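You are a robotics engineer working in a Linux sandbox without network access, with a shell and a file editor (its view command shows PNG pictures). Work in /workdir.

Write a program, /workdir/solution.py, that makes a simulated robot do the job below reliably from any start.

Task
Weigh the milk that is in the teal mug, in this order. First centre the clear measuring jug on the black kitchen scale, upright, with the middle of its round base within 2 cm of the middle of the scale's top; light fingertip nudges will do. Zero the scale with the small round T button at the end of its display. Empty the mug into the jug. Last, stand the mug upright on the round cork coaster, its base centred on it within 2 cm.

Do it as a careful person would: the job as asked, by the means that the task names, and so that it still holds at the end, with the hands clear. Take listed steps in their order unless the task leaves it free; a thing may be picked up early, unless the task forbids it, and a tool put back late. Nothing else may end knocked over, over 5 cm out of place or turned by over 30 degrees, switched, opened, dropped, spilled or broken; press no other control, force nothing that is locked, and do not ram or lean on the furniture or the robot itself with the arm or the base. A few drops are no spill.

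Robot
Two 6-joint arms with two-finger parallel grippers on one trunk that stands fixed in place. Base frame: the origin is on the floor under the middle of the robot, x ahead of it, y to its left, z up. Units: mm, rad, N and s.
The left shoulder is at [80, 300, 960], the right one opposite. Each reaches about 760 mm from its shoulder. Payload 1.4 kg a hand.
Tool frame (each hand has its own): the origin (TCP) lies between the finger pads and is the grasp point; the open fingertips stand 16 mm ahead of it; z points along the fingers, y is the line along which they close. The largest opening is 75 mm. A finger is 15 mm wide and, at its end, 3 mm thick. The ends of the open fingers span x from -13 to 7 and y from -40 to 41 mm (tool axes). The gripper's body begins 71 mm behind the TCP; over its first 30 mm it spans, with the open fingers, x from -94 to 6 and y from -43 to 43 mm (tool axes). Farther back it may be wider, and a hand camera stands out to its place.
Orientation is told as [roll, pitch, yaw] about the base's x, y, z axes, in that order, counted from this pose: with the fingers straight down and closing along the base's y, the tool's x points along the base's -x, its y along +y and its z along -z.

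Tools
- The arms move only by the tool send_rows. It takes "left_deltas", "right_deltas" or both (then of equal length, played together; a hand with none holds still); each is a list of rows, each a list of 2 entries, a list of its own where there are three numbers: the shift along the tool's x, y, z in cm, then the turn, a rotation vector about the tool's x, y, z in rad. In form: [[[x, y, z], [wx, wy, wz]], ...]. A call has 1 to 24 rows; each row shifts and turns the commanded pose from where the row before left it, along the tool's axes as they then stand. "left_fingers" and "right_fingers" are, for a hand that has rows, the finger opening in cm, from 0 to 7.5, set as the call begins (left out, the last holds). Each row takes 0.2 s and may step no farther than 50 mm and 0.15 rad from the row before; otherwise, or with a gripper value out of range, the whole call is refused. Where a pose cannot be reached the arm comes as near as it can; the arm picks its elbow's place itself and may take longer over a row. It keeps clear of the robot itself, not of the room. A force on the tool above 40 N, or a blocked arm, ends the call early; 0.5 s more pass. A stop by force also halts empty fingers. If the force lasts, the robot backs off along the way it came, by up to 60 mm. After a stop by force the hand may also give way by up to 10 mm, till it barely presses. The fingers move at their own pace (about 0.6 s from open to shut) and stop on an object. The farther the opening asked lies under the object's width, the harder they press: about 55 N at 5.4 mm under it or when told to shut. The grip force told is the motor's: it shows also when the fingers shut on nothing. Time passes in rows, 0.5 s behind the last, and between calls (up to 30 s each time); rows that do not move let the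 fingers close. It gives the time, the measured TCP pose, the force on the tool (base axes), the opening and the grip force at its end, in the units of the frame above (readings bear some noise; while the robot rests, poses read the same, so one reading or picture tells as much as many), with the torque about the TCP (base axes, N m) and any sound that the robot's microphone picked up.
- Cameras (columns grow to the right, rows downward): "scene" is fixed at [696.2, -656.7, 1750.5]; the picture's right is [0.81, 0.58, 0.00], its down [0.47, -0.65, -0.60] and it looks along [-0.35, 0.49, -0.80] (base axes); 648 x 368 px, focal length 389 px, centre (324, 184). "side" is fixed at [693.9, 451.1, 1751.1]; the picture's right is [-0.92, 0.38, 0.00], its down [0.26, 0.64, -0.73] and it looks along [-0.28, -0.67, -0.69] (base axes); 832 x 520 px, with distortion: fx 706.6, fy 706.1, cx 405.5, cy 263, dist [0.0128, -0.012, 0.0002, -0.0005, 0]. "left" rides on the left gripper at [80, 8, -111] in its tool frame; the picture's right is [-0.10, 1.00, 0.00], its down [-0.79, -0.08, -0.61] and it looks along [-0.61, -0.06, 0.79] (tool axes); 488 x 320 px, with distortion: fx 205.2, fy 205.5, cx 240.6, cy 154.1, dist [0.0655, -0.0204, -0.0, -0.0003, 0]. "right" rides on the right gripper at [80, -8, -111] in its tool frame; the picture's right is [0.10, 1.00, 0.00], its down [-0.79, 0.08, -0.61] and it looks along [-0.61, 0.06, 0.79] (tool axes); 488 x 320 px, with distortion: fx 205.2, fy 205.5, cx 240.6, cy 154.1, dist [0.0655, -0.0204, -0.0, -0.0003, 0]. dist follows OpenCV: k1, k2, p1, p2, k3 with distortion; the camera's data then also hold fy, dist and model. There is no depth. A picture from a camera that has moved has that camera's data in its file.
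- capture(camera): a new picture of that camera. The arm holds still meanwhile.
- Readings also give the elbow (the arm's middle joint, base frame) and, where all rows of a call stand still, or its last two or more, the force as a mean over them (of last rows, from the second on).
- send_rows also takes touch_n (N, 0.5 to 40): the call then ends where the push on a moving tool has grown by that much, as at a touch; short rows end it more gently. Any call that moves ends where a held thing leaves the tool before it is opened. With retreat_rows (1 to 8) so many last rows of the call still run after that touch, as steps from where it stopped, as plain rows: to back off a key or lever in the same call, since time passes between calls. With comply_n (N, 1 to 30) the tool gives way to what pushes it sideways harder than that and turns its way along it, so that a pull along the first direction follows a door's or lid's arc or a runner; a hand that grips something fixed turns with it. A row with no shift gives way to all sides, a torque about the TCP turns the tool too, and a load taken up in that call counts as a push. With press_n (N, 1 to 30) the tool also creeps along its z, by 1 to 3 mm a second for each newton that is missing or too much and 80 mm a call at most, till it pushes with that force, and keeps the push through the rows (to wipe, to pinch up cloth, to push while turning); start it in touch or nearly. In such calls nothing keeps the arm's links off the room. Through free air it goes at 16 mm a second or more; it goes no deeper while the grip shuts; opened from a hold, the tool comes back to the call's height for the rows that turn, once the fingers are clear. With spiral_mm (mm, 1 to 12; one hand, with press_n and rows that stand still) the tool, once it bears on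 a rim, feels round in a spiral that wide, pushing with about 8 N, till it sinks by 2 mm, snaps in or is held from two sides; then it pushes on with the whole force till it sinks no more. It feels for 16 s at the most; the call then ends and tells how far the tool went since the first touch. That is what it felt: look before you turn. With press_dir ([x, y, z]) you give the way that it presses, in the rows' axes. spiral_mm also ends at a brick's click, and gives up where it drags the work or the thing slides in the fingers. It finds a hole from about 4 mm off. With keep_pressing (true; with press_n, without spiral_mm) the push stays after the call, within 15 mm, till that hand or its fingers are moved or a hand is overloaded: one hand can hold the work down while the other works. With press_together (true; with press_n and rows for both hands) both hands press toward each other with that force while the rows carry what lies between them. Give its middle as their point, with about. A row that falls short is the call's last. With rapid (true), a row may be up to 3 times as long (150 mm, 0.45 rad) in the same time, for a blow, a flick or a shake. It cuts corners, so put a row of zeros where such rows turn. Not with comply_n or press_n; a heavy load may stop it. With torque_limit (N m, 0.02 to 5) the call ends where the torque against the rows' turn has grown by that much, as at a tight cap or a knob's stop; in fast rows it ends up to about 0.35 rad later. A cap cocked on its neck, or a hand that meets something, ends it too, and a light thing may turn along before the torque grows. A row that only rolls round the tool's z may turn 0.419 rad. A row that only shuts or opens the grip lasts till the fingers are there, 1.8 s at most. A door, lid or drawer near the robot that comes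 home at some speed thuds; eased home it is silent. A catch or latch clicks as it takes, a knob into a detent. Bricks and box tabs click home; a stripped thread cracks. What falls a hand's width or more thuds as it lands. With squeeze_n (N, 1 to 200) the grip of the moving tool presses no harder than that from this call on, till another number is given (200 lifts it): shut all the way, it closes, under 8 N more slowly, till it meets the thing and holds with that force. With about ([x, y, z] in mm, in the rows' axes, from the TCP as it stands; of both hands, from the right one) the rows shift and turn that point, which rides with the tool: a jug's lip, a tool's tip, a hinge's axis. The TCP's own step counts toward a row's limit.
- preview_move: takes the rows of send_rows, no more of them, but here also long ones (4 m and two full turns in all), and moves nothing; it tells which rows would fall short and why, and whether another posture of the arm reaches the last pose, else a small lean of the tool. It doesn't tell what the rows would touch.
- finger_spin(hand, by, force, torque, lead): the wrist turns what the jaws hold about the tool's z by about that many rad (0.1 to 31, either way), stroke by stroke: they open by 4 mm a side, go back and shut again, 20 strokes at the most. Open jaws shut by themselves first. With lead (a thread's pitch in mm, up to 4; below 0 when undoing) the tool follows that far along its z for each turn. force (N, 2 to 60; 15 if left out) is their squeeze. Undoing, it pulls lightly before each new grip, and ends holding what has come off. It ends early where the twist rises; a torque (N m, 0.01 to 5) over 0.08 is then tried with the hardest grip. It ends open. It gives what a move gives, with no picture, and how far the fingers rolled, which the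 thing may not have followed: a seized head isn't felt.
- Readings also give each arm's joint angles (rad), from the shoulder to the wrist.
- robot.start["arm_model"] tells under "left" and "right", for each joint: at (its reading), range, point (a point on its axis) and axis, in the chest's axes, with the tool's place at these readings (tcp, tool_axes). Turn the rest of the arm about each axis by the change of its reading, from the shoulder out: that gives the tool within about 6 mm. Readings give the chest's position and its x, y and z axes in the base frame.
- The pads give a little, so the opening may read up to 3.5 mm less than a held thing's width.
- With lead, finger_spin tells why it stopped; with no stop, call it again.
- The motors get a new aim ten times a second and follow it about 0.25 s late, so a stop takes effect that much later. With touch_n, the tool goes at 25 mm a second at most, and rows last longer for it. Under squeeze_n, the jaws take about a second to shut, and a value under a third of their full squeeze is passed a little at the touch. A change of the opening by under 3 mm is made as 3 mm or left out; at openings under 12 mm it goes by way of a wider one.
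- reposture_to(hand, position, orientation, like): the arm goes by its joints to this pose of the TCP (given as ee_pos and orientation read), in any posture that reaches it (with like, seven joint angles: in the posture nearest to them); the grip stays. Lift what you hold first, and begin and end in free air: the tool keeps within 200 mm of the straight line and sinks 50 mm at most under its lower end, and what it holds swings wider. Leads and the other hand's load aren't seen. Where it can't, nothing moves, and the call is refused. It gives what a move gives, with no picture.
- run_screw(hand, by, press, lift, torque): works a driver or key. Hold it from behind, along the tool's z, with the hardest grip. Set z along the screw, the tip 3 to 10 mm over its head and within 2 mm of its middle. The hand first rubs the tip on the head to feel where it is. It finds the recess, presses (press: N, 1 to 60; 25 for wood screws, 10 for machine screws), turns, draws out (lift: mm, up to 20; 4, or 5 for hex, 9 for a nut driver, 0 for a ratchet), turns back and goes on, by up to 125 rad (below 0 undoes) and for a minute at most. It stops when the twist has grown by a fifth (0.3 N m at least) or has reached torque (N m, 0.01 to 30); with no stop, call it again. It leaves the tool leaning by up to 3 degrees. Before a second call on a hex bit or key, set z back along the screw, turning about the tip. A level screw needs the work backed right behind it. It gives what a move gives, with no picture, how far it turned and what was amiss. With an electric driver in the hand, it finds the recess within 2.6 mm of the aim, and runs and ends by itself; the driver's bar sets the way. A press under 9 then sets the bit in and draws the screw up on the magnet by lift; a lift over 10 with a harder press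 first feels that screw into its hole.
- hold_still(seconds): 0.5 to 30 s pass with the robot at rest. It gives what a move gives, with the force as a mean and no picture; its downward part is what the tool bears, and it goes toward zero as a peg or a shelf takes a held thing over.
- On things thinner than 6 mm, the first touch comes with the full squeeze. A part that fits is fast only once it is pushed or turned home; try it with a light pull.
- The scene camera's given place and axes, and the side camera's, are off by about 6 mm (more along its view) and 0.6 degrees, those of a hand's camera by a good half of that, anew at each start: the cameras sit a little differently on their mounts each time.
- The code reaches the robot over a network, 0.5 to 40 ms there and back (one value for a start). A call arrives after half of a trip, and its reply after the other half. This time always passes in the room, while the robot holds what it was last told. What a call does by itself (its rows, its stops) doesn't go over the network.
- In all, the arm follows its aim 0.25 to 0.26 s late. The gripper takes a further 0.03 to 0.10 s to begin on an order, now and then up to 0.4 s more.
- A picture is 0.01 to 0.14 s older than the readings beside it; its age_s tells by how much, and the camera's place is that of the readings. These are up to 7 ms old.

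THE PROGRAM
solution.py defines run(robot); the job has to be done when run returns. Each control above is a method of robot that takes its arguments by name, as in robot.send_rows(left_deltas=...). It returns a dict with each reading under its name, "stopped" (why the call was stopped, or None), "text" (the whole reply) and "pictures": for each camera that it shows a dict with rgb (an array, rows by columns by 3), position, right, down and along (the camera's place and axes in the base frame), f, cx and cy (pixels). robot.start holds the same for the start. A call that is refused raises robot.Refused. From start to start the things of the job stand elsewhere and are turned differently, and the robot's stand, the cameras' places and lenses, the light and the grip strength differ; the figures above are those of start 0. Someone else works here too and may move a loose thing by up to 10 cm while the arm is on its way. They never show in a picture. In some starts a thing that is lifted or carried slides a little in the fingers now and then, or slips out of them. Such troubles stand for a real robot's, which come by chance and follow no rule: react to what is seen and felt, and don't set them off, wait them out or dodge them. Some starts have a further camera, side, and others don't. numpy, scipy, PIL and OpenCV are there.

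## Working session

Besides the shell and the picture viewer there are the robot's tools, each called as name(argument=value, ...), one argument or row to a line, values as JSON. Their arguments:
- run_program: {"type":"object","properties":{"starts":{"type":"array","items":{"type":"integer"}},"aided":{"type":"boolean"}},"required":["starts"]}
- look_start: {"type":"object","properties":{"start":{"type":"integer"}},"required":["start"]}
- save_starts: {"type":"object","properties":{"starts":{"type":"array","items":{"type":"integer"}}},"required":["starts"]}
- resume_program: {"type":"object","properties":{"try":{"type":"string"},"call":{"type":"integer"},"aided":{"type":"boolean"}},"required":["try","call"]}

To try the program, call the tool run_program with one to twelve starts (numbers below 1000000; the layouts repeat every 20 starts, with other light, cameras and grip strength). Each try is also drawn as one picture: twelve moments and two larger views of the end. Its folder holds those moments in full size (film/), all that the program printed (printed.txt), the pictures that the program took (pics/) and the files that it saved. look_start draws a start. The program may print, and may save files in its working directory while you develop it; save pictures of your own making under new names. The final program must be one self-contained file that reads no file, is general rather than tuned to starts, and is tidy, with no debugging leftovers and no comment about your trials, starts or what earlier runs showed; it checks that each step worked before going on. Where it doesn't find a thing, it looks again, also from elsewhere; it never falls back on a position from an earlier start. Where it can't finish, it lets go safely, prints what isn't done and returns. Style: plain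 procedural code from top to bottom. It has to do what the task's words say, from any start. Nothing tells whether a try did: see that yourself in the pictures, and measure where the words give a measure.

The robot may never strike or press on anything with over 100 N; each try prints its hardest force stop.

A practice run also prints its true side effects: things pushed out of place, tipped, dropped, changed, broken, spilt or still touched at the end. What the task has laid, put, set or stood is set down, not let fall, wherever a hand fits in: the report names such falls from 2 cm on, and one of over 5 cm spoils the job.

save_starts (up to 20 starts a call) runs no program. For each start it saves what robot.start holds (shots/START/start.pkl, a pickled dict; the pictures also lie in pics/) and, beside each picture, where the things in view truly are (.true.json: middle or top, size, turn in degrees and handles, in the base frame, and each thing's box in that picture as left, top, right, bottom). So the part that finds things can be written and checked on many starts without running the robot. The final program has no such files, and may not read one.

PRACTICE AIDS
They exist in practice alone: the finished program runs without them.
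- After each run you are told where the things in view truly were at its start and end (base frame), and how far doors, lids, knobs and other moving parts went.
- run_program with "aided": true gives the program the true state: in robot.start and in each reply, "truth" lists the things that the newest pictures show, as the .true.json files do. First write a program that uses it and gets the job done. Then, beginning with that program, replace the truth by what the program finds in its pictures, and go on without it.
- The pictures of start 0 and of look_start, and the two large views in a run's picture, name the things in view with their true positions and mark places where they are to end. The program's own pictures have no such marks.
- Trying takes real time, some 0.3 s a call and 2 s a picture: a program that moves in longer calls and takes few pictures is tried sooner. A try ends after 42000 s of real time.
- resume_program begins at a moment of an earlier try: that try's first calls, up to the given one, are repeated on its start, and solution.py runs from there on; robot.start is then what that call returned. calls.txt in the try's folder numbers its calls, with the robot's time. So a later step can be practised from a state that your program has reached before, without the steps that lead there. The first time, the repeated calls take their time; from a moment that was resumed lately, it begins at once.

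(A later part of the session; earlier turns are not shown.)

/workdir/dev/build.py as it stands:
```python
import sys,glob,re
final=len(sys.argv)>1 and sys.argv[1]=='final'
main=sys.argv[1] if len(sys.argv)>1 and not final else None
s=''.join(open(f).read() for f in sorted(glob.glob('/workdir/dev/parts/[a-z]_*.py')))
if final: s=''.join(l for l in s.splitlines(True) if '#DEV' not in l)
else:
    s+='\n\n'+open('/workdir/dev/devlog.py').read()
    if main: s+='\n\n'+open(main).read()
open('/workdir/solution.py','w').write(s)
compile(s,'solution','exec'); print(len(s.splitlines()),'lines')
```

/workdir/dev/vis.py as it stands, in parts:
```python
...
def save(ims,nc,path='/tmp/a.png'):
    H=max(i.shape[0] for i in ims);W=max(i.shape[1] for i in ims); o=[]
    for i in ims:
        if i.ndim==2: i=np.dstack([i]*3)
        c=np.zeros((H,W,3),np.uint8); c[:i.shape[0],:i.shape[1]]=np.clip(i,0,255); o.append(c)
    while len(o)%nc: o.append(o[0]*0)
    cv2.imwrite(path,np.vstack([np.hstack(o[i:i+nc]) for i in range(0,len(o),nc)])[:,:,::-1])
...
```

run_program(
  starts=[100,101,102,103,104,105,106,107,108,109],
)

```text
start 100: the program ran to its end; ended at 181 s after 147 calls; force stops 0; side effects: none; picture: runs/025_start100/film.png
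truly, at the start (base frame, mm): measuring jug middle [538.0, -80.0, 1010.0], turned 90.0 degrees; kitchen scale middle [500.0, -50.0, 929.0], turned -90.0 degrees; kitchen scale tare button middle [414.0, -105.0, 939.0], slid to -0.0 (shut 0.0, open 2.0); mug middle [671.0, -333.0, 968.0], turned 90.0 degrees; coaster middle [455.0, -448.0, 923.0], turned -10.0 degrees; jerky pouch middle [465.0, -705.0, 1020.0], turned -180.0 degrees; mints pouch middle [450.0, -750.0, 1017.0], turned -180.0 degrees; wooden catch-all bowl middle [465.0, -750.0, 970.0], turned 90.0 degrees; baking cabinet drawer middle [582.0, 385.0, 774.0], slid to 0.0 (shut 0.0, open 385.0); trail mix pouch middle [485.0, -795.0, 1035.0], turned -180.0 degrees; linen cabinet top drawer middle [582.0, -460.0, 774.0], slid to 0.0 (shut 0.0, open 385.0); sponge middle [660.0, 60.0, 934.0]
truly, at the end (base frame, mm): measuring jug middle [498.0, -35.0, 1010.0], turned 102.0 degrees; kitchen scale middle [500.0, -50.0, 929.0], turned -90.0 degrees; kitchen scale tare button middle [414.0, -105.0, 939.0], slid to -0.0 (shut 0.0, open 2.0); mug middle [436.0, -445.0, 975.0], turned 162.0 degrees; coaster middle [455.0, -448.0, 923.0], turned -10.0 degrees; sponge middle [660.0, 60.0, 934.0]; jerky pouch middle [465.0, -705.0, 1020.0], turned -180.0 degrees; mints pouch middle [450.0, -750.0, 1017.0], turned -180.0 degrees; wooden catch-all bowl middle [465.0, -750.0, 970.0], turned 90.0 degrees; linen cabinet top drawer middle [582.0, -460.0, 774.0], slid to 0.0 (shut 0.0, open 385.0)
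truly, parts that move: kitchen scale tare button slides from 0 (shut) to 2 (open) mm: -0 at the start, -0 to 0.5 on the way, -0 at the end; baking cabinet drawer slides from 0 (shut) to 385 (open) mm: 0 at the start, 0 to 0 on the way, 0 at the end; linen cabinet top drawer slides from 0 (shut) to 385 (open) mm: 0 at the start, 0 to 0 on the way, 0 at the end

start 101: the program ran to its end; ended at 178 s after 151 calls; force stops 0; side effects: none; picture: runs/025_start101/film.png
truly, at the start (base frame, mm): measuring jug middle [538.0, -80.0, 1010.0], turned 90.0 degrees; kitchen scale middle [500.0, -50.0, 929.0], turned -90.0 degrees; kitchen scale tare button middle [414.0, -105.0, 939.0], slid to -0.0 (shut 0.0, open 2.0); mug middle [516.0, -273.0, 968.0], turned 90.0 degrees; coaster middle [478.0, -481.0, 923.0], turned 88.0 degrees; jerky pouch middle [465.0, -705.0, 1020.0], turned -180.0 degrees; mints pouch middle [450.0, -750.0, 1017.0], turned -180.0 degrees; wooden catch-all bowl middle [465.0, -750.0, 970.0], turned 90.0 degrees; baking cabinet drawer middle [582.0, 385.0, 774.0], slid to 0.0 (shut 0.0, open 385.0); trail mix pouch middle [485.0, -795.0, 1035.0], turned -180.0 degrees; linen cabinet top drawer middle [582.0, -460.0, 774.0], slid to 0.0 (shut 0.0, open 385.0); sponge middle [660.0, 60.0, 934.0]
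truly, at the end (base frame, mm): measuring jug middle [495.0, -36.0, 1010.0], turned 101.0 degrees; kitchen scale middle [500.0, -50.0, 929.0], turned -90.0 degrees; kitchen scale tare button middle [414.0, -105.0, 939.0], slid to -0.0 (shut 0.0, open 2.0); mug middle [468.0, -474.0, 974.0], turned 155.0 degrees; coaster middle [478.0, -481.0, 923.0], turned 88.0 degrees; jerky pouch middle [465.0, -705.0, 1020.0], turned -180.0 degrees; sponge middle [660.0, 60.0, 934.0]; mints pouch middle [450.0, -750.0, 1017.0], turned -180.0 degrees; wooden catch-all bowl middle [465.0, -750.0, 970.0], turned 90.0 degrees; linen cabinet top drawer middle [582.0, -460.0, 774.0], slid to 0.0 (shut 0.0, open 385.0); trail mix pouch middle [485.0, -795.0, 1035.0], turned -180.0 degrees
truly, parts that move: kitchen scale tare button slides from 0 (shut) to 2 (open) mm: -0 at the start, -0 to -0 on the way, -0 at the end; baking cabinet drawer slides from 0 (shut) to 385 (open) mm: 0 at the start, 0 to 0 on the way, 0 at the end; linen cabinet top drawer slides from 0 (shut) to 385 (open) mm: 0 at the start, 0 to 0 on the way, 0 at the end

start 102: the program ran to its end; ended at 176 s after 143 calls; force stops 0; side effects: none; picture: runs/025_start102/film.png
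truly, at the start (base frame, mm): measuring jug middle [538.0, -80.0, 1010.0], turned 90.0 degrees; kitchen scale middle [500.0, -50.0, 929.0], turned -90.0 degrees; kitchen scale tare button middle [414.0, -105.0, 939.0], slid to -0.0 (shut 0.0, open 2.0); mug middle [573.0, -248.0, 968.0], turned 90.0 degrees; coaster middle [478.0, -478.0, 923.0], turned -180.0 degrees; jerky pouch middle [465.0, -705.0, 1020.0], turned -180.0 degrees; mints pouch middle [450.0, -750.0, 1017.0], turned -180.0 degrees; wooden catch-all bowl middle [465.0, -750.0, 970.0], turned 90.0 degrees; baking cabinet drawer middle [582.0, 385.0, 774.0], slid to 0.0 (shut 0.0, open 385.0); trail mix pouch middle [485.0, -795.0, 1035.0], turned -180.0 degrees; linen cabinet top drawer middle [582.0, -460.0, 774.0], slid to 0.0 (shut 0.0, open 385.0); sponge middle [660.0, 60.0, 934.0]
truly, at the end (base frame, mm): measuring jug middle [497.0, -39.0, 1010.0], turned 105.0 degrees; kitchen scale middle [500.0, -50.0, 929.0], turned -90.0 degrees; kitchen scale tare button middle [414.0, -105.0, 939.0], slid to -0.0 (shut 0.0, open 2.0); mug middle [463.0, -470.0, 974.0], turned 160.0 degrees; coaster middle [478.0, -478.0, 923.0], turned -180.0 degrees; jerky pouch middle [465.0, -705.0, 1020.0], turned -180.0 degrees; sponge middle [660.0, 60.0, 934.0]; mints pouch middle [450.0, -750.0, 1017.0], turned -180.0 degrees; wooden catch-all bowl middle [465.0, -750.0, 970.0], turned 90.0 degrees; linen cabinet top drawer middle [582.0, -460.0, 774.0], slid to 0.0 (shut 0.0, open 385.0); trail mix pouch middle [485.0, -795.0, 1035.0], turned -180.0 degrees
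truly, parts that move: kitchen scale tare button slides from 0 (shut) to 2 (open) mm: -0 at the start, -0 to 0.6 on the way, -0 at the end; baking cabinet drawer slides from 0 (shut) to 385 (open) mm: 0 at the start, 0 to 0 on the way, 0 at the end; linen cabinet top drawer slides from 0 (shut) to 385 (open) mm: 0 at the start, 0 to 0 on the way, 0 at the end

start 103: the program ran to its end; ended at 158 s after 133 calls; force stops 0; side effects: none; picture: runs/025_start103/film.png
truly, at the start (base frame, mm): measuring jug middle [588.0, -130.0, 1010.0], turned 90.0 degrees; kitchen scale middle [550.0, -100.0, 929.0], turned -90.0 degrees; kitchen scale tare button middle [464.0, -155.0, 939.0], slid to -0.0 (shut 0.0, open 2.0); mug middle [533.0, -301.0, 968.0], turned 90.0 degrees; coaster middle [434.0, -539.0, 923.0], turned -17.0 degrees; baking cabinet drawer middle [632.0, 335.0, 774.0], slid to 0.0 (shut 0.0, open 385.0); linen cabinet top drawer middle [632.0, -510.0, 774.0], slid to 0.0 (shut 0.0, open 385.0)
truly, at the end (base frame, mm): measuring jug middle [546.0, -84.0, 1010.0], turned 96.0 degrees; kitchen scale middle [550.0, -100.0, 929.0], turned -90.0 degrees; kitchen scale tare button middle [464.0, -155.0, 939.0], slid to -0.0 (shut 0.0, open 2.0); mug middle [417.0, -532.0, 975.0], turned 146.0 degrees; coaster middle [434.0, -539.0, 923.0], turned -17.0 degrees; sponge middle [710.0, 10.0, 934.0]; jerky pouch middle [515.0, -755.0, 1020.0], turned -180.0 degrees; mints pouch middle [500.0, -800.0, 1017.0], turned -180.0 degrees; wooden catch-all bowl middle [515.0, -800.0, 970.0], turned 90.0 degrees
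truly, parts that move: kitchen scale tare button slides from 0 (shut) to 2 (open) mm: -0 at the start, -0 to 0.9 on the way, -0 at the end; baking cabinet drawer slides from 0 (shut) to 385 (open) mm: 0 at the start, 0 to 0 on the way, 0 at the end; linen cabinet top drawer slides from 0 (shut) to 385 (open) mm: 0 at the start, 0 to 0 on the way, 0 at the end

start 104: the program ran to its end; ended at 160 s after 130 calls; force stops 0; side effects: none; picture: runs/025_start104/film.png
truly, at the start (base frame, mm): measuring jug middle [538.0, -80.0, 1010.0], turned 90.0 degrees; kitchen scale middle [500.0, -50.0, 929.0], turned -90.0 degrees; kitchen scale tare button middle [414.0, -105.0, 939.0], slid to -0.0 (shut 0.0, open 2.0); mug middle [635.0, -369.0, 968.0], turned 90.0 degrees; coaster middle [473.0, -458.0, 923.0], turned -106.0 degrees; jerky pouch middle [465.0, -705.0, 1020.0], turned -180.0 degrees; mints pouch middle [450.0, -750.0, 1017.0], turned -180.0 degrees; wooden catch-all bowl middle [465.0, -750.0, 970.0], turned 90.0 degrees; baking cabinet drawer middle [582.0, 385.0, 774.0], slid to 0.0 (shut 0.0, open 385.0); trail mix pouch middle [485.0, -795.0, 1035.0], turned -180.0 degrees; linen cabinet top drawer middle [582.0, -460.0, 774.0], slid to 0.0 (shut 0.0, open 385.0); sponge middle [660.0, 60.0, 934.0]
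truly, at the end (base frame, mm): measuring jug middle [503.0, -33.0, 1010.0], turned 92.0 degrees; kitchen scale middle [500.0, -50.0, 929.0], turned -90.0 degrees; kitchen scale tare button middle [414.0, -105.0, 939.0], slid to -0.0 (shut 0.0, open 2.0); mug middle [451.0, -451.0, 974.0], turned 161.0 degrees; coaster middle [473.0, -458.0, 923.0], turned -106.0 degrees; jerky pouch middle [465.0, -705.0, 1020.0], turned -180.0 degrees; sponge middle [660.0, 60.0, 934.0]; mints pouch middle [450.0, -750.0, 1017.0], turned -180.0 degrees; wooden catch-all bowl middle [465.0, -750.0, 970.0], turned 90.0 degrees; linen cabinet top drawer middle [582.0, -460.0, 774.0], slid to 0.0 (shut 0.0, open 385.0); trail mix pouch middle [485.0, -795.0, 1035.0], turned -180.0 degrees
truly, parts that move: kitchen scale tare button slides from 0 (shut) to 2 (open) mm: -0 at the start, -0 to 0.2 on the way, -0 at the end; baking cabinet drawer slides from 0 (shut) to 385 (open) mm: 0 at the start, 0 to 0 on the way, 0 at the end; linen cabinet top drawer slides from 0 (shut) to 385 (open) mm: 0 at the start, 0 to 0 on the way, 0 at the end

start 105: the program ran to its end; ended at 169 s after 143 calls; force stops 0; side effects: none; picture: runs/025_start105/film.png
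truly, at the start (base frame, mm): measuring jug middle [538.0, -180.0, 1010.0], turned 90.0 degrees; kitchen scale middle [500.0, -150.0, 929.0], turned -90.0 degrees; kitchen scale tare button middle [414.0, -205.0, 939.0], slid to -0.0 (shut 0.0, open 2.0); mug middle [535.0, -419.0, 968.0], turned 90.0 degrees; coaster middle [379.0, -484.0, 923.0], turned -42.0 degrees; baking cabinet drawer middle [582.0, 285.0, 774.0], slid to 0.0 (shut 0.0, open 385.0); jerky pouch middle [465.0, -805.0, 1020.0], turned -180.0 degrees; mints pouch middle [450.0, -850.0, 1017.0], turned -180.0 degrees; linen cabinet top drawer middle [582.0, -560.0, 774.0], slid to 0.0 (shut 0.0, open 385.0)
truly, at the end (base frame, mm): measuring jug middle [499.0, -133.0, 1010.0], turned 94.0 degrees; kitchen scale middle [500.0, -150.0, 929.0], turned -90.0 degrees; kitchen scale tare button middle [414.0, -205.0, 939.0], slid to -0.0 (shut 0.0, open 2.0); mug middle [367.0, -481.0, 975.0], turned 152.0 degrees; coaster middle [380.0, -485.0, 923.0], turned -42.0 degrees; sponge middle [660.0, -40.0, 934.0]
truly, parts that move: kitchen scale tare button slides from 0 (shut) to 2 (open) mm: -0 at the start, -0 to 1.3 on the way, -0 at the end; baking cabinet drawer slides from 0 (shut) to 385 (open) mm: 0 at the start, 0 to 0 on the way, 0 at the end; linen cabinet top drawer slides from 0 (shut) to 385 (open) mm: 0 at the start, 0 to 0 on the way, 0 at the end

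start 106: the program ran to its end; ended at 263 s after 219 calls; force stops 0; side effects: measuring jug tipped; picture: runs/025_start106/film.png
truly, at the start (base frame, mm): measuring jug middle [688.0, -30.0, 1010.0], turned 90.0 degrees; kitchen scale middle [650.0, 0.0, 929.0], turned -90.0 degrees; kitchen scale tare button middle [564.0, -55.0, 939.0], slid to -0.0 (shut 0.0, open 2.0); mug middle [630.0, -314.0, 968.0], turned 90.0 degrees; coaster middle [509.0, -360.0, 923.0], turned 5.0 degrees; baking cabinet drawer middle [732.0, 435.0, 774.0], slid to 0.0 (shut 0.0, open 385.0)
truly, at the end (base frame, mm): measuring jug middle [542.0, -159.0, 968.0], turned -128.0 degrees; kitchen scale middle [650.0, 0.0, 929.0], turned -90.0 degrees; kitchen scale tare button middle [564.0, -55.0, 939.0], slid to -0.0 (shut 0.0, open 2.0); mug middle [630.0, -314.0, 968.0], turned 90.0 degrees; coaster middle [509.0, -360.0, 923.0], turned 5.0 degrees; sponge middle [810.0, 110.0, 934.0]; bowl middle [900.0, -130.0, 951.0], turned 90.0 degrees; spoon middle [921.0, 10.0, 923.0], turned 98.0 degrees
truly, parts that move: kitchen scale tare button slides from 0 (shut) to 2 (open) mm: -0 at the start, -0 to -0 on the way, -0 at the end; baking cabinet drawer slides from 0 (shut) to 385 (open) mm: 0 at the start, 0 to 0 on the way, 0 at the end
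Not done: empty the mug into the jug; stand the mug on the coaster; check that the jug is still centred (the jug is not to be seen).

start 107: the program ran to its end; ended at 343 s after 343 calls; force stops 0; side effects: none; picture: runs/025_start107/film.png
truly, at the start (base frame, mm): measuring jug middle [638.0, -80.0, 1010.0], turned 90.0 degrees; kitchen scale middle [600.0, -50.0, 929.0], turned -90.0 degrees; kitchen scale tare button middle [514.0, -105.0, 939.0], slid to -0.0 (shut 0.0, open 2.0); mug middle [554.0, -281.0, 968.0], turned 90.0 degrees; coaster middle [688.0, -449.0, 923.0], turned -150.0 degrees; baking cabinet drawer middle [682.0, 385.0, 774.0], slid to 0.0 (shut 0.0, open 385.0); linen cabinet top drawer middle [682.0, -460.0, 774.0], slid to 0.0 (shut 0.0, open 385.0)
truly, at the end (base frame, mm): measuring jug middle [590.0, -27.0, 1010.0], turned 94.0 degrees; kitchen scale middle [600.0, -50.0, 929.0], turned -90.0 degrees; kitchen scale tare button middle [514.0, -105.0, 939.0], slid to -0.0 (shut 0.0, open 2.0); mug middle [671.0, -447.0, 975.0], turned 167.0 degrees; coaster middle [688.0, -449.0, 923.0], turned -150.0 degrees; jerky pouch middle [565.0, -705.0, 1020.0], turned -180.0 degrees; mints pouch middle [550.0, -750.0, 1017.0], turned -180.0 degrees; linen cabinet top drawer middle [682.0, -460.0, 774.0], slid to 0.0 (shut 0.0, open 385.0); sponge middle [760.0, 60.0, 934.0]; wooden catch-all bowl middle [565.0, -750.0, 970.0], turned 90.0 degrees; trail mix pouch middle [585.0, -795.0, 1035.0], turned -180.0 degrees; bowl middle [850.0, -180.0, 951.0], turned 90.0 degrees
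truly, parts that move: kitchen scale tare button slides from 0 (shut) to 2 (open) mm: -0 at the start, -0 to 1.1 on the way, -0 at the end; baking cabinet drawer slides from 0 (shut) to 385 (open) mm: 0 at the start, 0 to 0 on the way, 0 at the end; linen cabinet top drawer slides from 0 (shut) to 385 (open) mm: 0 at the start, 0 to 0 on the way, 0 at the end
Trying again: the right arm was stopped: stopped in row 1 (right hand): the arm was blocked; the commanded pose is now the measured one.
Trying again: the right arm was stopped: stopped in row 2 (right hand): the arm was blocked; the commanded pose is now the measured one.

start 108: the program ran to its end; ended at 162 s after 140 calls; force stops 0; side effects: none; picture: runs/025_start108/film.png
truly, at the start (base frame, mm): measuring jug middle [538.0, -30.0, 1010.0], turned 90.0 degrees; kitchen scale middle [500.0, 0.0, 929.0], turned -90.0 degrees; kitchen scale tare button middle [414.0, -55.0, 939.0], slid to -0.0 (shut 0.0, open 2.0); mug middle [598.0, -197.0, 968.0], turned 90.0 degrees; coaster middle [483.0, -403.0, 923.0], turned 96.0 degrees; jerky pouch middle [465.0, -655.0, 1020.0], turned -180.0 degrees; mints pouch middle [450.0, -700.0, 1017.0], turned -180.0 degrees; wooden catch-all bowl middle [465.0, -700.0, 970.0], turned 90.0 degrees; trail mix pouch middle [485.0, -745.0, 1035.0], turned -180.0 degrees; baking cabinet drawer middle [582.0, 435.0, 774.0], slid to 0.0 (shut 0.0, open 385.0); sponge middle [660.0, 110.0, 934.0]; linen cabinet top drawer middle [582.0, -410.0, 774.0], slid to 0.0 (shut 0.0, open 385.0)
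truly, at the end (base frame, mm): measuring jug middle [496.0, 14.0, 1010.0], turned 102.0 degrees; kitchen scale middle [500.0, 0.0, 929.0], turned -90.0 degrees; kitchen scale tare button middle [414.0, -55.0, 939.0], slid to -0.0 (shut 0.0, open 2.0); mug middle [469.0, -396.0, 975.0], turned 168.0 degrees; coaster middle [483.0, -403.0, 923.0], turned 96.0 degrees; jerky pouch middle [465.0, -655.0, 1020.0], turned -180.0 degrees; sponge middle [660.0, 110.0, 934.0]; mints pouch middle [450.0, -700.0, 1017.0], turned -180.0 degrees; wooden catch-all bowl middle [465.0, -700.0, 970.0], turned 90.0 degrees; linen cabinet top drawer middle [582.0, -410.0, 774.0], slid to 0.0 (shut 0.0, open 385.0); trail mix pouch middle [485.0, -745.0, 1035.0], turned -180.0 degrees
truly, parts that move: kitchen scale tare button slides from 0 (shut) to 2 (open) mm: -0 at the start, -0 to 0.7 on the way, -0 at the end; baking cabinet drawer slides from 0 (shut) to 385 (open) mm: 0 at the start, 0 to 0 on the way, 0 at the end; linen cabinet top drawer slides from 0 (shut) to 385 (open) mm: 0 at the start, 0 to 0 on the way, 0 at the end

start 109: the program ran to its end; ended at 159 s after 133 calls; force stops 0; side effects: none; picture: runs/025_start109/film.png
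truly, at the start (base frame, mm): measuring jug middle [538.0, -80.0, 1010.0], turned 90.0 degrees; kitchen scale middle [500.0, -50.0, 929.0], turned -90.0 degrees; kitchen scale tare button middle [414.0, -105.0, 939.0], slid to -0.0 (shut 0.0, open 2.0); mug middle [554.0, -266.0, 968.0], turned 90.0 degrees; coaster middle [511.0, -451.0, 923.0], turned -76.0 degrees; jerky pouch middle [465.0, -705.0, 1020.0], turned -180.0 degrees; mints pouch middle [450.0, -750.0, 1017.0], turned -180.0 degrees; wooden catch-all bowl middle [465.0, -750.0, 970.0], turned 90.0 degrees; baking cabinet drawer middle [582.0, 385.0, 774.0], slid to 0.0 (shut 0.0, open 385.0); trail mix pouch middle [485.0, -795.0, 1035.0], turned -180.0 degrees; linen cabinet top drawer middle [582.0, -460.0, 774.0], slid to 0.0 (shut 0.0, open 385.0); sponge middle [660.0, 60.0, 934.0]
truly, at the end (base frame, mm): measuring jug middle [497.0, -37.0, 1010.0], turned 99.0 degrees; kitchen scale middle [500.0, -50.0, 929.0], turned -90.0 degrees; kitchen scale tare button middle [414.0, -105.0, 939.0], slid to -0.0 (shut 0.0, open 2.0); mug middle [492.0, -445.0, 975.0], turned 159.0 degrees; coaster middle [511.0, -451.0, 923.0], turned -76.0 degrees; jerky pouch middle [465.0, -705.0, 1020.0], turned -180.0 degrees; sponge middle [660.0, 60.0, 934.0]; mints pouch middle [450.0, -750.0, 1017.0], turned -180.0 degrees; linen cabinet top drawer middle [582.0, -460.0, 774.0], slid to 0.0 (shut 0.0, open 385.0); wooden catch-all bowl middle [465.0, -750.0, 970.0], turned 90.0 degrees; trail mix pouch middle [485.0, -795.0, 1035.0], turned -180.0 degrees
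truly, parts that move: kitchen scale tare button slides from 0 (shut) to 2 (open) mm: -0 at the start, -0 to 0.9 on the way, -0 at the end; baking cabinet drawer slides from 0 (shut) to 385 (open) mm: 0 at the start, 0 to 0 on the way, 0 at the end; linen cabinet top drawer slides from 0 (shut) to 385 (open) mm: 0 at the start, 0 to 0 on the way, 0 at the end
```

View /workdir/runs/025_start106/film.png

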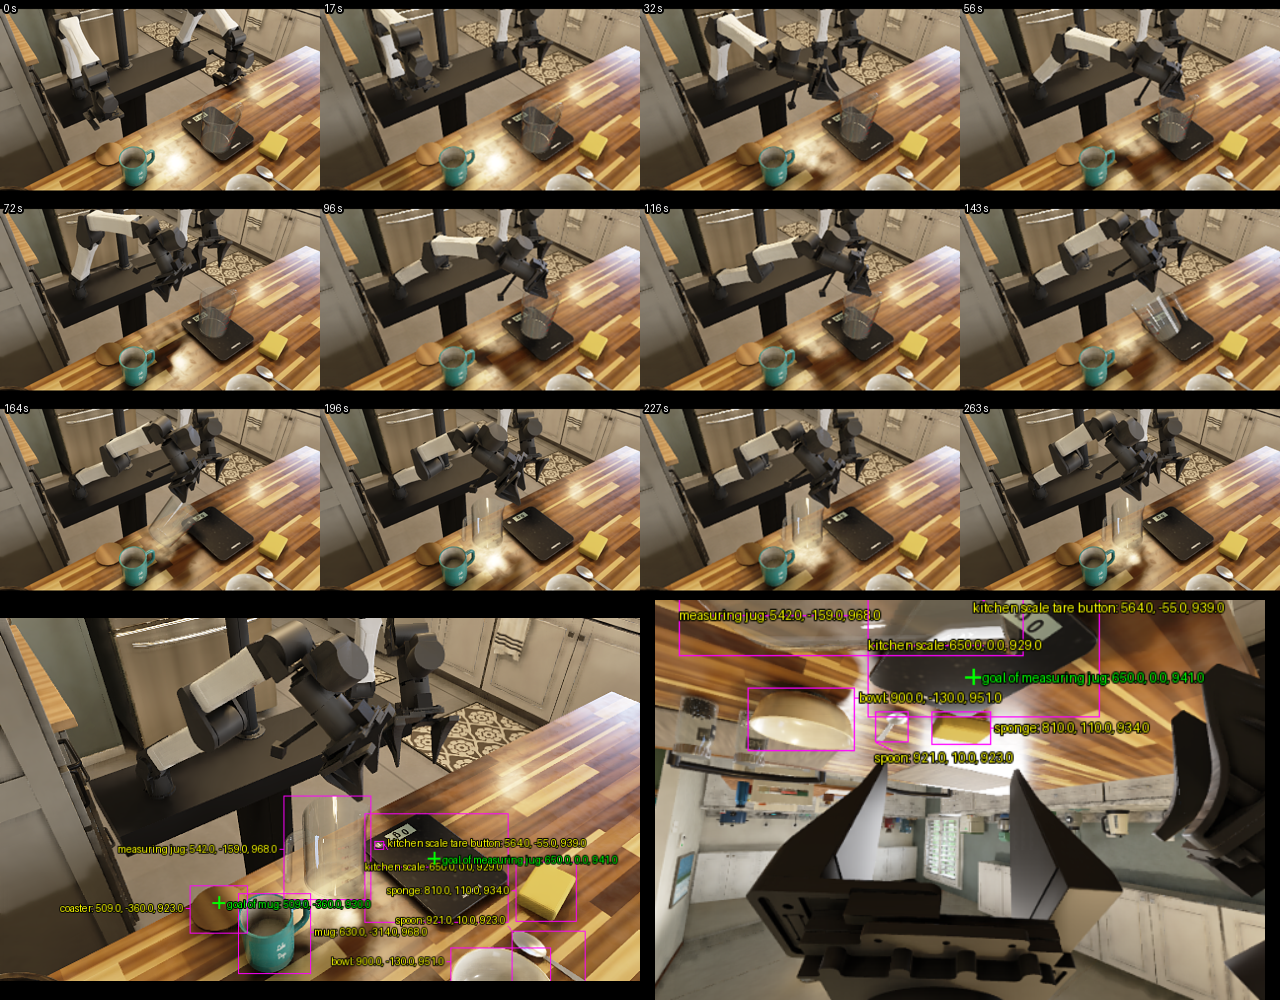

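```bash
cd /workdir; ls runs/025_start106 runs/025_start106/film; ls runs/025_start106/pics | grep png | tr '\n' ' '; cat runs/025_start106/calls.txt | awk '{printf "%s:%s:%s ", $1,$2,substr($4,1,1)}'
```

```text
runs/025_start106:
calls.txt
film
film.png
pics
printed.txt
solution.py

runs/025_start106/film:
00_0s.png
01_17s.png
02_32s.png
03_56s.png
04_72s.png
05_96s.png
06_116s.png
07_143s.png
08_164s.png
09_196s.png
10_227s.png
11_263s.png
000_left.png 000_right.png 000_scene.png 000_side.png 003_side.png 004_scene.png 005_side.png 006_scene.png 007_side.png 008_scene.png 010_left.png 011_side.png 013_scene.png 015_right.png 016_left.png 021_left.png 025_left.png 026_side.png 027_scene.png 028_right.png 029_left.png 034_left.png 041_left.png 045_left.png 052_left.png 053_side.png 055_scene.png 056_right.png 057_left.png 062_left.png 070_left.png 076_left.png 082_left.png 087_left.png 100_left.png 106_right.png 107_side.png 108_scene.png 113_right.png 119_right.png 120_left.png 136_left.png 137_left.png 139_left.png 142_left.png 143_left.png 144_side.png 145_scene.png 150_right.png 151_left.png 161_left.png 177_left.png 178_side.png 179_scene.png 184_right.png 185_side.png 186_scene.png 191_right.png 192_left.png 202_left.png 208_left.png 209_side.png 211_scene.png 216_right.png 217_left.png 227_left.png 233_left.png 236_left.png 239_left.png 1:2.2:s 2:3.9:s 3:4.0:c 4:6.8:c 5:9.8:c 6:10.3:c 7:10.8:c 8:11.9:c 9:15.0:s 10:15.0:c 11:17.3:c 12:17.6:c 13:20.2:s 14:20.2:c 15:22.4:c 16:27.1:s 17:28.3:s 18:29.0:s 19:29.1:c 20:32.4:s 21:34.5:s 22:34.5:c 23:37.2:c 24:37.6:c 25:38.1:c 26:40.7:c 27:45.6:s 28:46.8:s 29:47.5:s 30:47.6:c 31:51.2:s 32:51.9:s 33:52.7:s 34:53.4:s 35:56.2:s 36:56.2:c 37:59.4:s 38:60.1:s 39:60.2:c 40:63.5:s 41:64.5:s 42:65.2:s 43:66.3:s 44:68.3:s 45:68.3:c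 46:71.3:c 47:71.6:c 48:72.2:c 49:74.7:c 50:79.5:s 51:80.6:s 52:81.4:s 53:81.4:c 54:85.0:s 55:85.7:s 56:86.5:s 57:87.2:s 58:90.2:s 59:90.2:c 60:93.4:s 61:94.2:s 62:94.9:s 63:95.7:s 64:95.7:c 65:98.5:s 66:99.3:s 67:100.0:s 68:100.8:s 69:100.8:c 70:103.5:s 71:104.3:s 72:105.0:s 73:105.8:s 74:105.9:c 75:109.5:s 76:111.0:s 77:112.0:s 78:113.0:s 79:113.9:s 80:114.7:s 81:116.0:s 82:116.7:s 83:117.5:s 84:118.3:s 85:118.3:c 86:121.7:s 87:122.5:s 88:123.2:s 89:124.0:s 90:124.0:c 91:125.8:c 92:127.8:c 93:130.4:s 94:131.2:s 95:132.3:s 96:133.1:s 97:133.1:c 98:135.6:s 99:136.4:s 100:137.1:s 101:137.9:s 102:137.9:c 103:139.5:c 104:142.3:s 105:143.1:s 106:143.8:s 107:144.6:s 108:145.3:s 109:146.1:s 110:147.1:s 111:147.8:s 112:148.6:s 113:149.8:s 114:150.6:s 115:151.3:s 116:152.1:s 117:152.1:c 118:153.8:c 119:156.3:s 120:156.4:c 121:159.4:s 122:159.4:c 123:161.4:c 124:163.3:c 125:163.5:c 126:164.6:s 127:165.3:s 128:166.1:s 129:166.8:s 130:166.9:c 131:168.6:c 132:172.2:s 133:173.0:s 134:173.8:s 135:174.6:s 136:175.5:s 137:176.4:s 138:177.2:s 139:177.9:s 140:178.0:c 141:180.8:s 142:181.7:s 143:182.7:s 144:183.6:s 145:186.9:s 146:188.1:s 147:189.3:s 148:190.1:s 149:190.8:s 150:191.6:s 151:192.3:s 152:193.2:s 153:193.9:s 154:194.0:c 155:195.9:c 156:196.2:c 157:197.2:s 158:198.0:s 159:198.7:s 160:199.5:s 161:199.5:c 162:201.3:c 163:203.5:c 164:206.1:s 165:206.8:s 166:207.6:s 167:208.3:s 168:208.3:c 169:210.1:c 170:213.6:s 171:214.3:s 172:215.1:s 173:215.8:s 174:216.6:s 175:217.5:s 176:218.4:s 177:219.1:s 178:219.2:c 179:221.9:s 180:223.2:s 181:223.9:s 182:224.7:s 183:225.4:s 184:225.5:c 185:227.5:c 186:227.8:c 187:228.9:s 188:229.6:s 189:230.4:s 190:231.1:s 191:231.2:c 192:233.0:c 193:236.5:s 194:237.3:s 195:238.0:s 196:238.8:s 197:239.5:s 198:240.3:s 199:241.0:s 200:241.8:s 201:241.8:c 202:244.4:s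 203:245.2:s 204:245.9:s 205:246.7:s 206:247.4:s 207:247.5:c 208:250.2:s 209:251.4:s 210:251.4:c 211:254.3:s 212:254.3:c 213:257.2:s 214:258.1:s 215:259.3:s 216:260.0:s 217:261.0:s 218:261.9:s 219:263.1:s 
```

```bash
cd /workdir/dev && cp ../solution.py final_v1.py && python build.py
```

```text
1484 lines
```

run_program(
  starts=[106,107],
  aided=true,
)

```text
start 106: the program ran to its end; ended at 173 s after 146 calls; force stops 0; side effects: none; picture: runs/026_start106/film.png
truly, at the start (base frame, mm): measuring jug middle [688.0, -30.0, 1010.0], turned 90.0 degrees; kitchen scale middle [650.0, 0.0, 929.0], turned -90.0 degrees; kitchen scale tare button middle [564.0, -55.0, 939.0], slid to -0.0 (shut 0.0, open 2.0); mug middle [630.0, -314.0, 968.0], turned 90.0 degrees; coaster middle [509.0, -360.0, 923.0], turned 5.0 degrees; baking cabinet drawer middle [732.0, 435.0, 774.0], slid to 0.0 (shut 0.0, open 385.0)
truly, at the end (base frame, mm): measuring jug middle [656.0, 17.0, 1010.0], turned 75.0 degrees; kitchen scale middle [650.0, 0.0, 929.0], turned -90.0 degrees; kitchen scale tare button middle [564.0, -55.0, 939.0], slid to -0.0 (shut 0.0, open 2.0); mug middle [492.0, -356.0, 975.0], turned 174.0 degrees; coaster middle [509.0, -360.0, 923.0], turned 5.0 degrees; sponge middle [810.0, 110.0, 934.0]; jerky pouch middle [615.0, -655.0, 1020.0], turned -180.0 degrees
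truly, parts that move: kitchen scale tare button slides from 0 (shut) to 2 (open) mm: -0 at the start, -0 to 1.3 on the way, -0 at the end; baking cabinet drawer slides from 0 (shut) to 385 (open) mm: 0 at the start, 0 to 0 on the way, 0 at the end; linen cabinet top drawer slides from 0 (shut) to 385 (open) mm: 0 at the start, 0 to 0 on the way, 0 at the end

start 107: the program ran to its end; ended at 265 s after 251 calls; force stops 0; side effects: none; picture: runs/026_start107/film.png
truly, at the start (base frame, mm): measuring jug middle [638.0, -80.0, 1010.0], turned 90.0 degrees; kitchen scale middle [600.0, -50.0, 929.0], turned -90.0 degrees; kitchen scale tare button middle [514.0, -105.0, 939.0], slid to -0.0 (shut 0.0, open 2.0); mug middle [554.0, -281.0, 968.0], turned 90.0 degrees; coaster middle [688.0, -449.0, 923.0], turned -150.0 degrees; baking cabinet drawer middle [682.0, 385.0, 774.0], slid to 0.0 (shut 0.0, open 385.0); linen cabinet top drawer middle [682.0, -460.0, 774.0], slid to 0.0 (shut 0.0, open 385.0)
truly, at the end (base frame, mm): measuring jug middle [599.0, -37.0, 1010.0], turned 101.0 degrees; kitchen scale middle [600.0, -50.0, 929.0], turned -90.0 degrees; kitchen scale tare button middle [514.0, -105.0, 939.0], slid to -0.0 (shut 0.0, open 2.0); mug middle [668.0, -444.0, 974.0], turned 171.0 degrees; coaster middle [688.0, -449.0, 923.0], turned -150.0 degrees; jerky pouch middle [565.0, -705.0, 1020.0], turned -180.0 degrees; mints pouch middle [550.0, -750.0, 1017.0], turned -180.0 degrees; sponge middle [760.0, 60.0, 934.0]; linen cabinet top drawer middle [682.0, -460.0, 774.0], slid to 0.0 (shut 0.0, open 385.0); wooden catch-all bowl middle [565.0, -750.0, 970.0], turned 90.0 degrees; trail mix pouch middle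 [585.0, -795.0, 1035.0], turned -180.0 degrees; bowl middle [850.0, -180.0, 951.0], turned 90.0 degrees
truly, parts that move: kitchen scale tare button slides from 0 (shut) to 2 (open) mm: -0 at the start, -0 to 0.8 on the way, -0 at the end; baking cabinet drawer slides from 0 (shut) to 385 (open) mm: 0 at the start, 0 to 0 on the way, 0 at the end; linen cabinet top drawer slides from 0 (shut) to 385 (open) mm: 0 at the start, 0 to 0 on the way, 0 at the end
Trying again: the right arm was stopped: stopped in row 2 (right hand): the arm was blocked; the commanded pose is now the measured one.
```

```bash
cd /workdir && sed -n '1,/## tare/p' runs/026_start106/log.txt | grep -v "shot" | sed 's/array//g; s/  */ /g' | cut -c1-150; cat runs/025_start106/pics/041_left.json | cut -c1-900
```

```text
 1 2.2 l [ 310.1 297.5 1029. ] e [ 0.1 -0.5 -1. ] [-0. -0.1 -0.1] F [-4.4, 0.7, -3.4] g 75.0 0.0
 2 3.9 r [ 303.8 -302.5 1028.9] e [-1.8 -0.8 -1.1] [-0. 0.2 -0.1] F [-3.4, 1.4, -4.4] g 75.0 0.1
 see scale [649.5 -2.6 -0.2 -3.1 0. -0. ] 0.93 -true [-0.3 -2.5 -3.3]
 see scale [648.3 -0.1 0.4 -0.8 -0. -0. ] 0.92 -true [-1.7 -0.2 -0.9]
 see mug [ 629.5 -333. 0. 0.3 -0. 0. ] 0.87 -true [-0.5 0.5 0.3]
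 see mug [ 631.6 -334.1 -0. 0.2 0. 0. ] 0.95 -true [ 1.6 -0.6 0.2]
 see coaster [ 508.4 -357.3 0. 0.2 0. 0. ] 0.4 -true [-0.6 2.7 0.2]
 see coaster [ 511.9 -362. 0.1 -0. -0. 0. ] 0.41 -true [ 2.9 -2. -0. ]
 travel 0 0
 9 13.9 l [ 475.7 115.1 1081.6] e [-2.3 3.7 0.3] [0. 0.4 0.6] F [0.5, 1.3, 0.4] g 75.0 0.1
 see scale [649.2 -10.1 -3.5 -1.6 1.2 1.8] 0.91 -true [-5.9 -6.6 -9.4]
 see jug [ 37.2 -46.5 18. ] 0.58 0.29 true (([ 38., -45.]), 90.0, 0) digits 3
## slide jug call 10
 fixed [649.6 -2.4 -0.1 -2.9 0. -0. ] 0.93
 fixed [648.1 -0.1 0.4 -0.9 -0. -0. ] 0.89
 travel 0 0
 13 19.1 r [ 471.8 -96.6 1041.6] e [-3.1 -3.3 0.1] [ 0. 0.5 -0.4] F [-7.6, -3.3, -5.2] g 75.0 0.0
 see scale [664.1 -3.7 -0.7 -9.3 1.7 2.5] 0.87 -true [ 8.3 0.3 -14.7]
 see scale [649. -9.6 -3.4 -1.8 1.2 1.9] 0.93 -true [ -6.5 -6. -10. ]
 mismatch [14.8 6.3 -4.7]
 jug yaw 85.49 az 45 pitch 19.53
 travel 0 0
 16 25.8 r [ 600.6 -70.8 1113.6] e [-0.9 0.1 8. ] [ 0.1 -0.6 -0.1] F [1.4, 1.1, 3.5] g 52.1 0.0
 17 26.6 r [ 601.8 -70.9 1105.6] e [-0.6 0.1 8. ] [-0. -0.7 -0.2] F [0.1, 1.0, 2.6] g 52.1 0.0
 18 27.7 r [ 662. -9.5 1109.7] e [-2. -3.4 7.1] [-0.1 -0.8 0.1] F [-13.8, -5.6, -5.8] g 52.1 0.0
 19 28.5 r [ 664.9 -6.1 1098.7] e [-1. -3.4 3.2] [-0.3 -0.5 -0.1] F [-12.3, -4.4, -4.5] g 52.1 0.0
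 20 29.2 r [ 664.5 -4.8 1100.4] e [-0.5 -2.1 1.1] [-0.4 -0.3 -0.4] F [-9.1, -4.5, -5.4] g 52.1 0.1
 see scale [648.9 -9.7 -3.4 -1.5 1.3 1.8] 0.91 -true [-6.5 -6. -9.8]
 see jug [ 38.8 -48. 18. ] 0.53 0.28 true (([ 38., -45.]), 90.0, 0) digits 3
 22 32.4 r [ 664.2 -8. 1069. ] e [-0.4 -2.5 11.9] [ 0.7 -1.2 -0.1] F [-1.6, -1.1, 0.5] g 52.1 0.0
 23 33.1 r [ 666. -5.9 1062.6] e [ 1.1 -2.9 17.4] [ 0.8 -2. -0.4] F [-12.4, -5.6, -2.7] g 52.1 0.0
 24 33.9 r [ 666.7 -5.3 1062.7] e [ 3.3 -2.7 23. ] [ 1. -3. -0.5] F [-2.4, -0.9, 2.4] g 52.1 0.2
 25 34.6 r [ 666.7 -5.2 1062.5] e [ 5.6 -2.4 26.4] [ 1.1 -4. -0.8] F [-5.3, -3.4, 1.3] g 52.1 0.2
 26 38.0 r [ 666.5 -3.5 1064.5] e [0. 0. 0.] [0. 0. 0.] F [-4.1, -2.7, 1.0] g 13.7 23.8
 see scale [649. -9.6 -3.4 -1.6 1.3 1.8] 0.91 -true [-6.3 -5.8 -9.8]
 see jug [ 37.2 -54. 18. ] 0.46 0.38 true (([ 37.1, -51.5]), 75.0, 1) digits 3
 28 42.0 r [ 636.2 47.5 1066.2] e [ 6.3 -3.4 -1.3] [-0.3 -1.1 -0.6] F [10.0, 4.0, 2.6] g 13.7 23.5
 29 42.8 r [ 631.7 50.8 1065.6] e [ 8.1 -3.6 -3.3] [-0.5 -1.1 -0.9] F [-3.7, -1.9, -2.4] g 13.7 23.6
 see scale [648.9 -9.1 -3.4 -2.4 1. 1.7] 0.93 -true [-6.1 -6. -9.7]
 see jug [ 2.4 1.2 18. ] 0.38 0.28 true (([2.1, 2.5]), 75.0, 1) digits 3
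 31 45.9 r [ 629.7 51.8 1064.6] e [0. 0. 0.] [0. 0. 0.] F [1.9, -0.1, -0.7] g 44.5 0.0
 32 47.1 r [ 631. 53.2 1094.6] e [ 1.9 2. -15.5] [-1.1 1.3 -0.1] F [-7.7, -3.4, -5.2] g 44.5 0.0
 33 47.9 r [ 629.5 50.5 1113. ] e [ 2.4 1.4 -12.6] [-1.1 0.8 -0.2] F [-1.3, 0.6, -2.5] g 44.5 0.0
 34 49.0 r [ 561.1 -19.8 1102.8] e [ 1.2 1.2 -7.3] [-0.2 0.8 -0.1] F [7.9, 3.8, 2.9] g 44.5 0.1
 travel 0 0
 35 51.2 r [ 488.3 -87.7 1037.3] e [-0.8 -1.3 1.1] [ 0.1 -0.2 0.1] F [-10.1, -6.8, -7.0] g 74.5 0.0
 see scale [648.6 -9. -3.4 -1.3 1.2 1.8] 0.93 -true [-6.7 -5.3 -9.3]
 see jug [ 3. 1. 18.] 0.44 0.27 true (([2.1, 2.5]), 75.0, 0) digits 3
## tare call 36
{"position": [364.0, 187.7, 1113.1], "right": [0.556, 0.8288, 0.0643], "down": [0.1157, -0.1537, 0.9813], "along": [0.8231, -0.5382, -0.1813], "f": 205.2, "cx": 240.6, "cy": 154.1, "fy": 205.5, "dist": [0.0655, -0.0204, -0.0, -0.0003, 0], "model": "radial", "age_s": 0.106}
```

```bash
cd /workdir && python - <<'E'
from PIL import Image, ImageDraw
n=['016','021','025','029','034','041','045','052','057','062','070','076','082','087','100','120']
W,H=400,262
im=Image.new('RGB',(W*4,H*4))
for i,k in enumerate(n):
    p=Image.open(f'runs/025_start106/pics/{k}_left.png').convert('RGB').rotate(180).crop((60,40,460,302))
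    ImageDraw.Draw(p).text((5,5),k,fill=(255,255,0))
    im.paste(p,(i%4*W,i//4*H))
im.save('/tmp/a.png')
E
```

```text
(no output)
```

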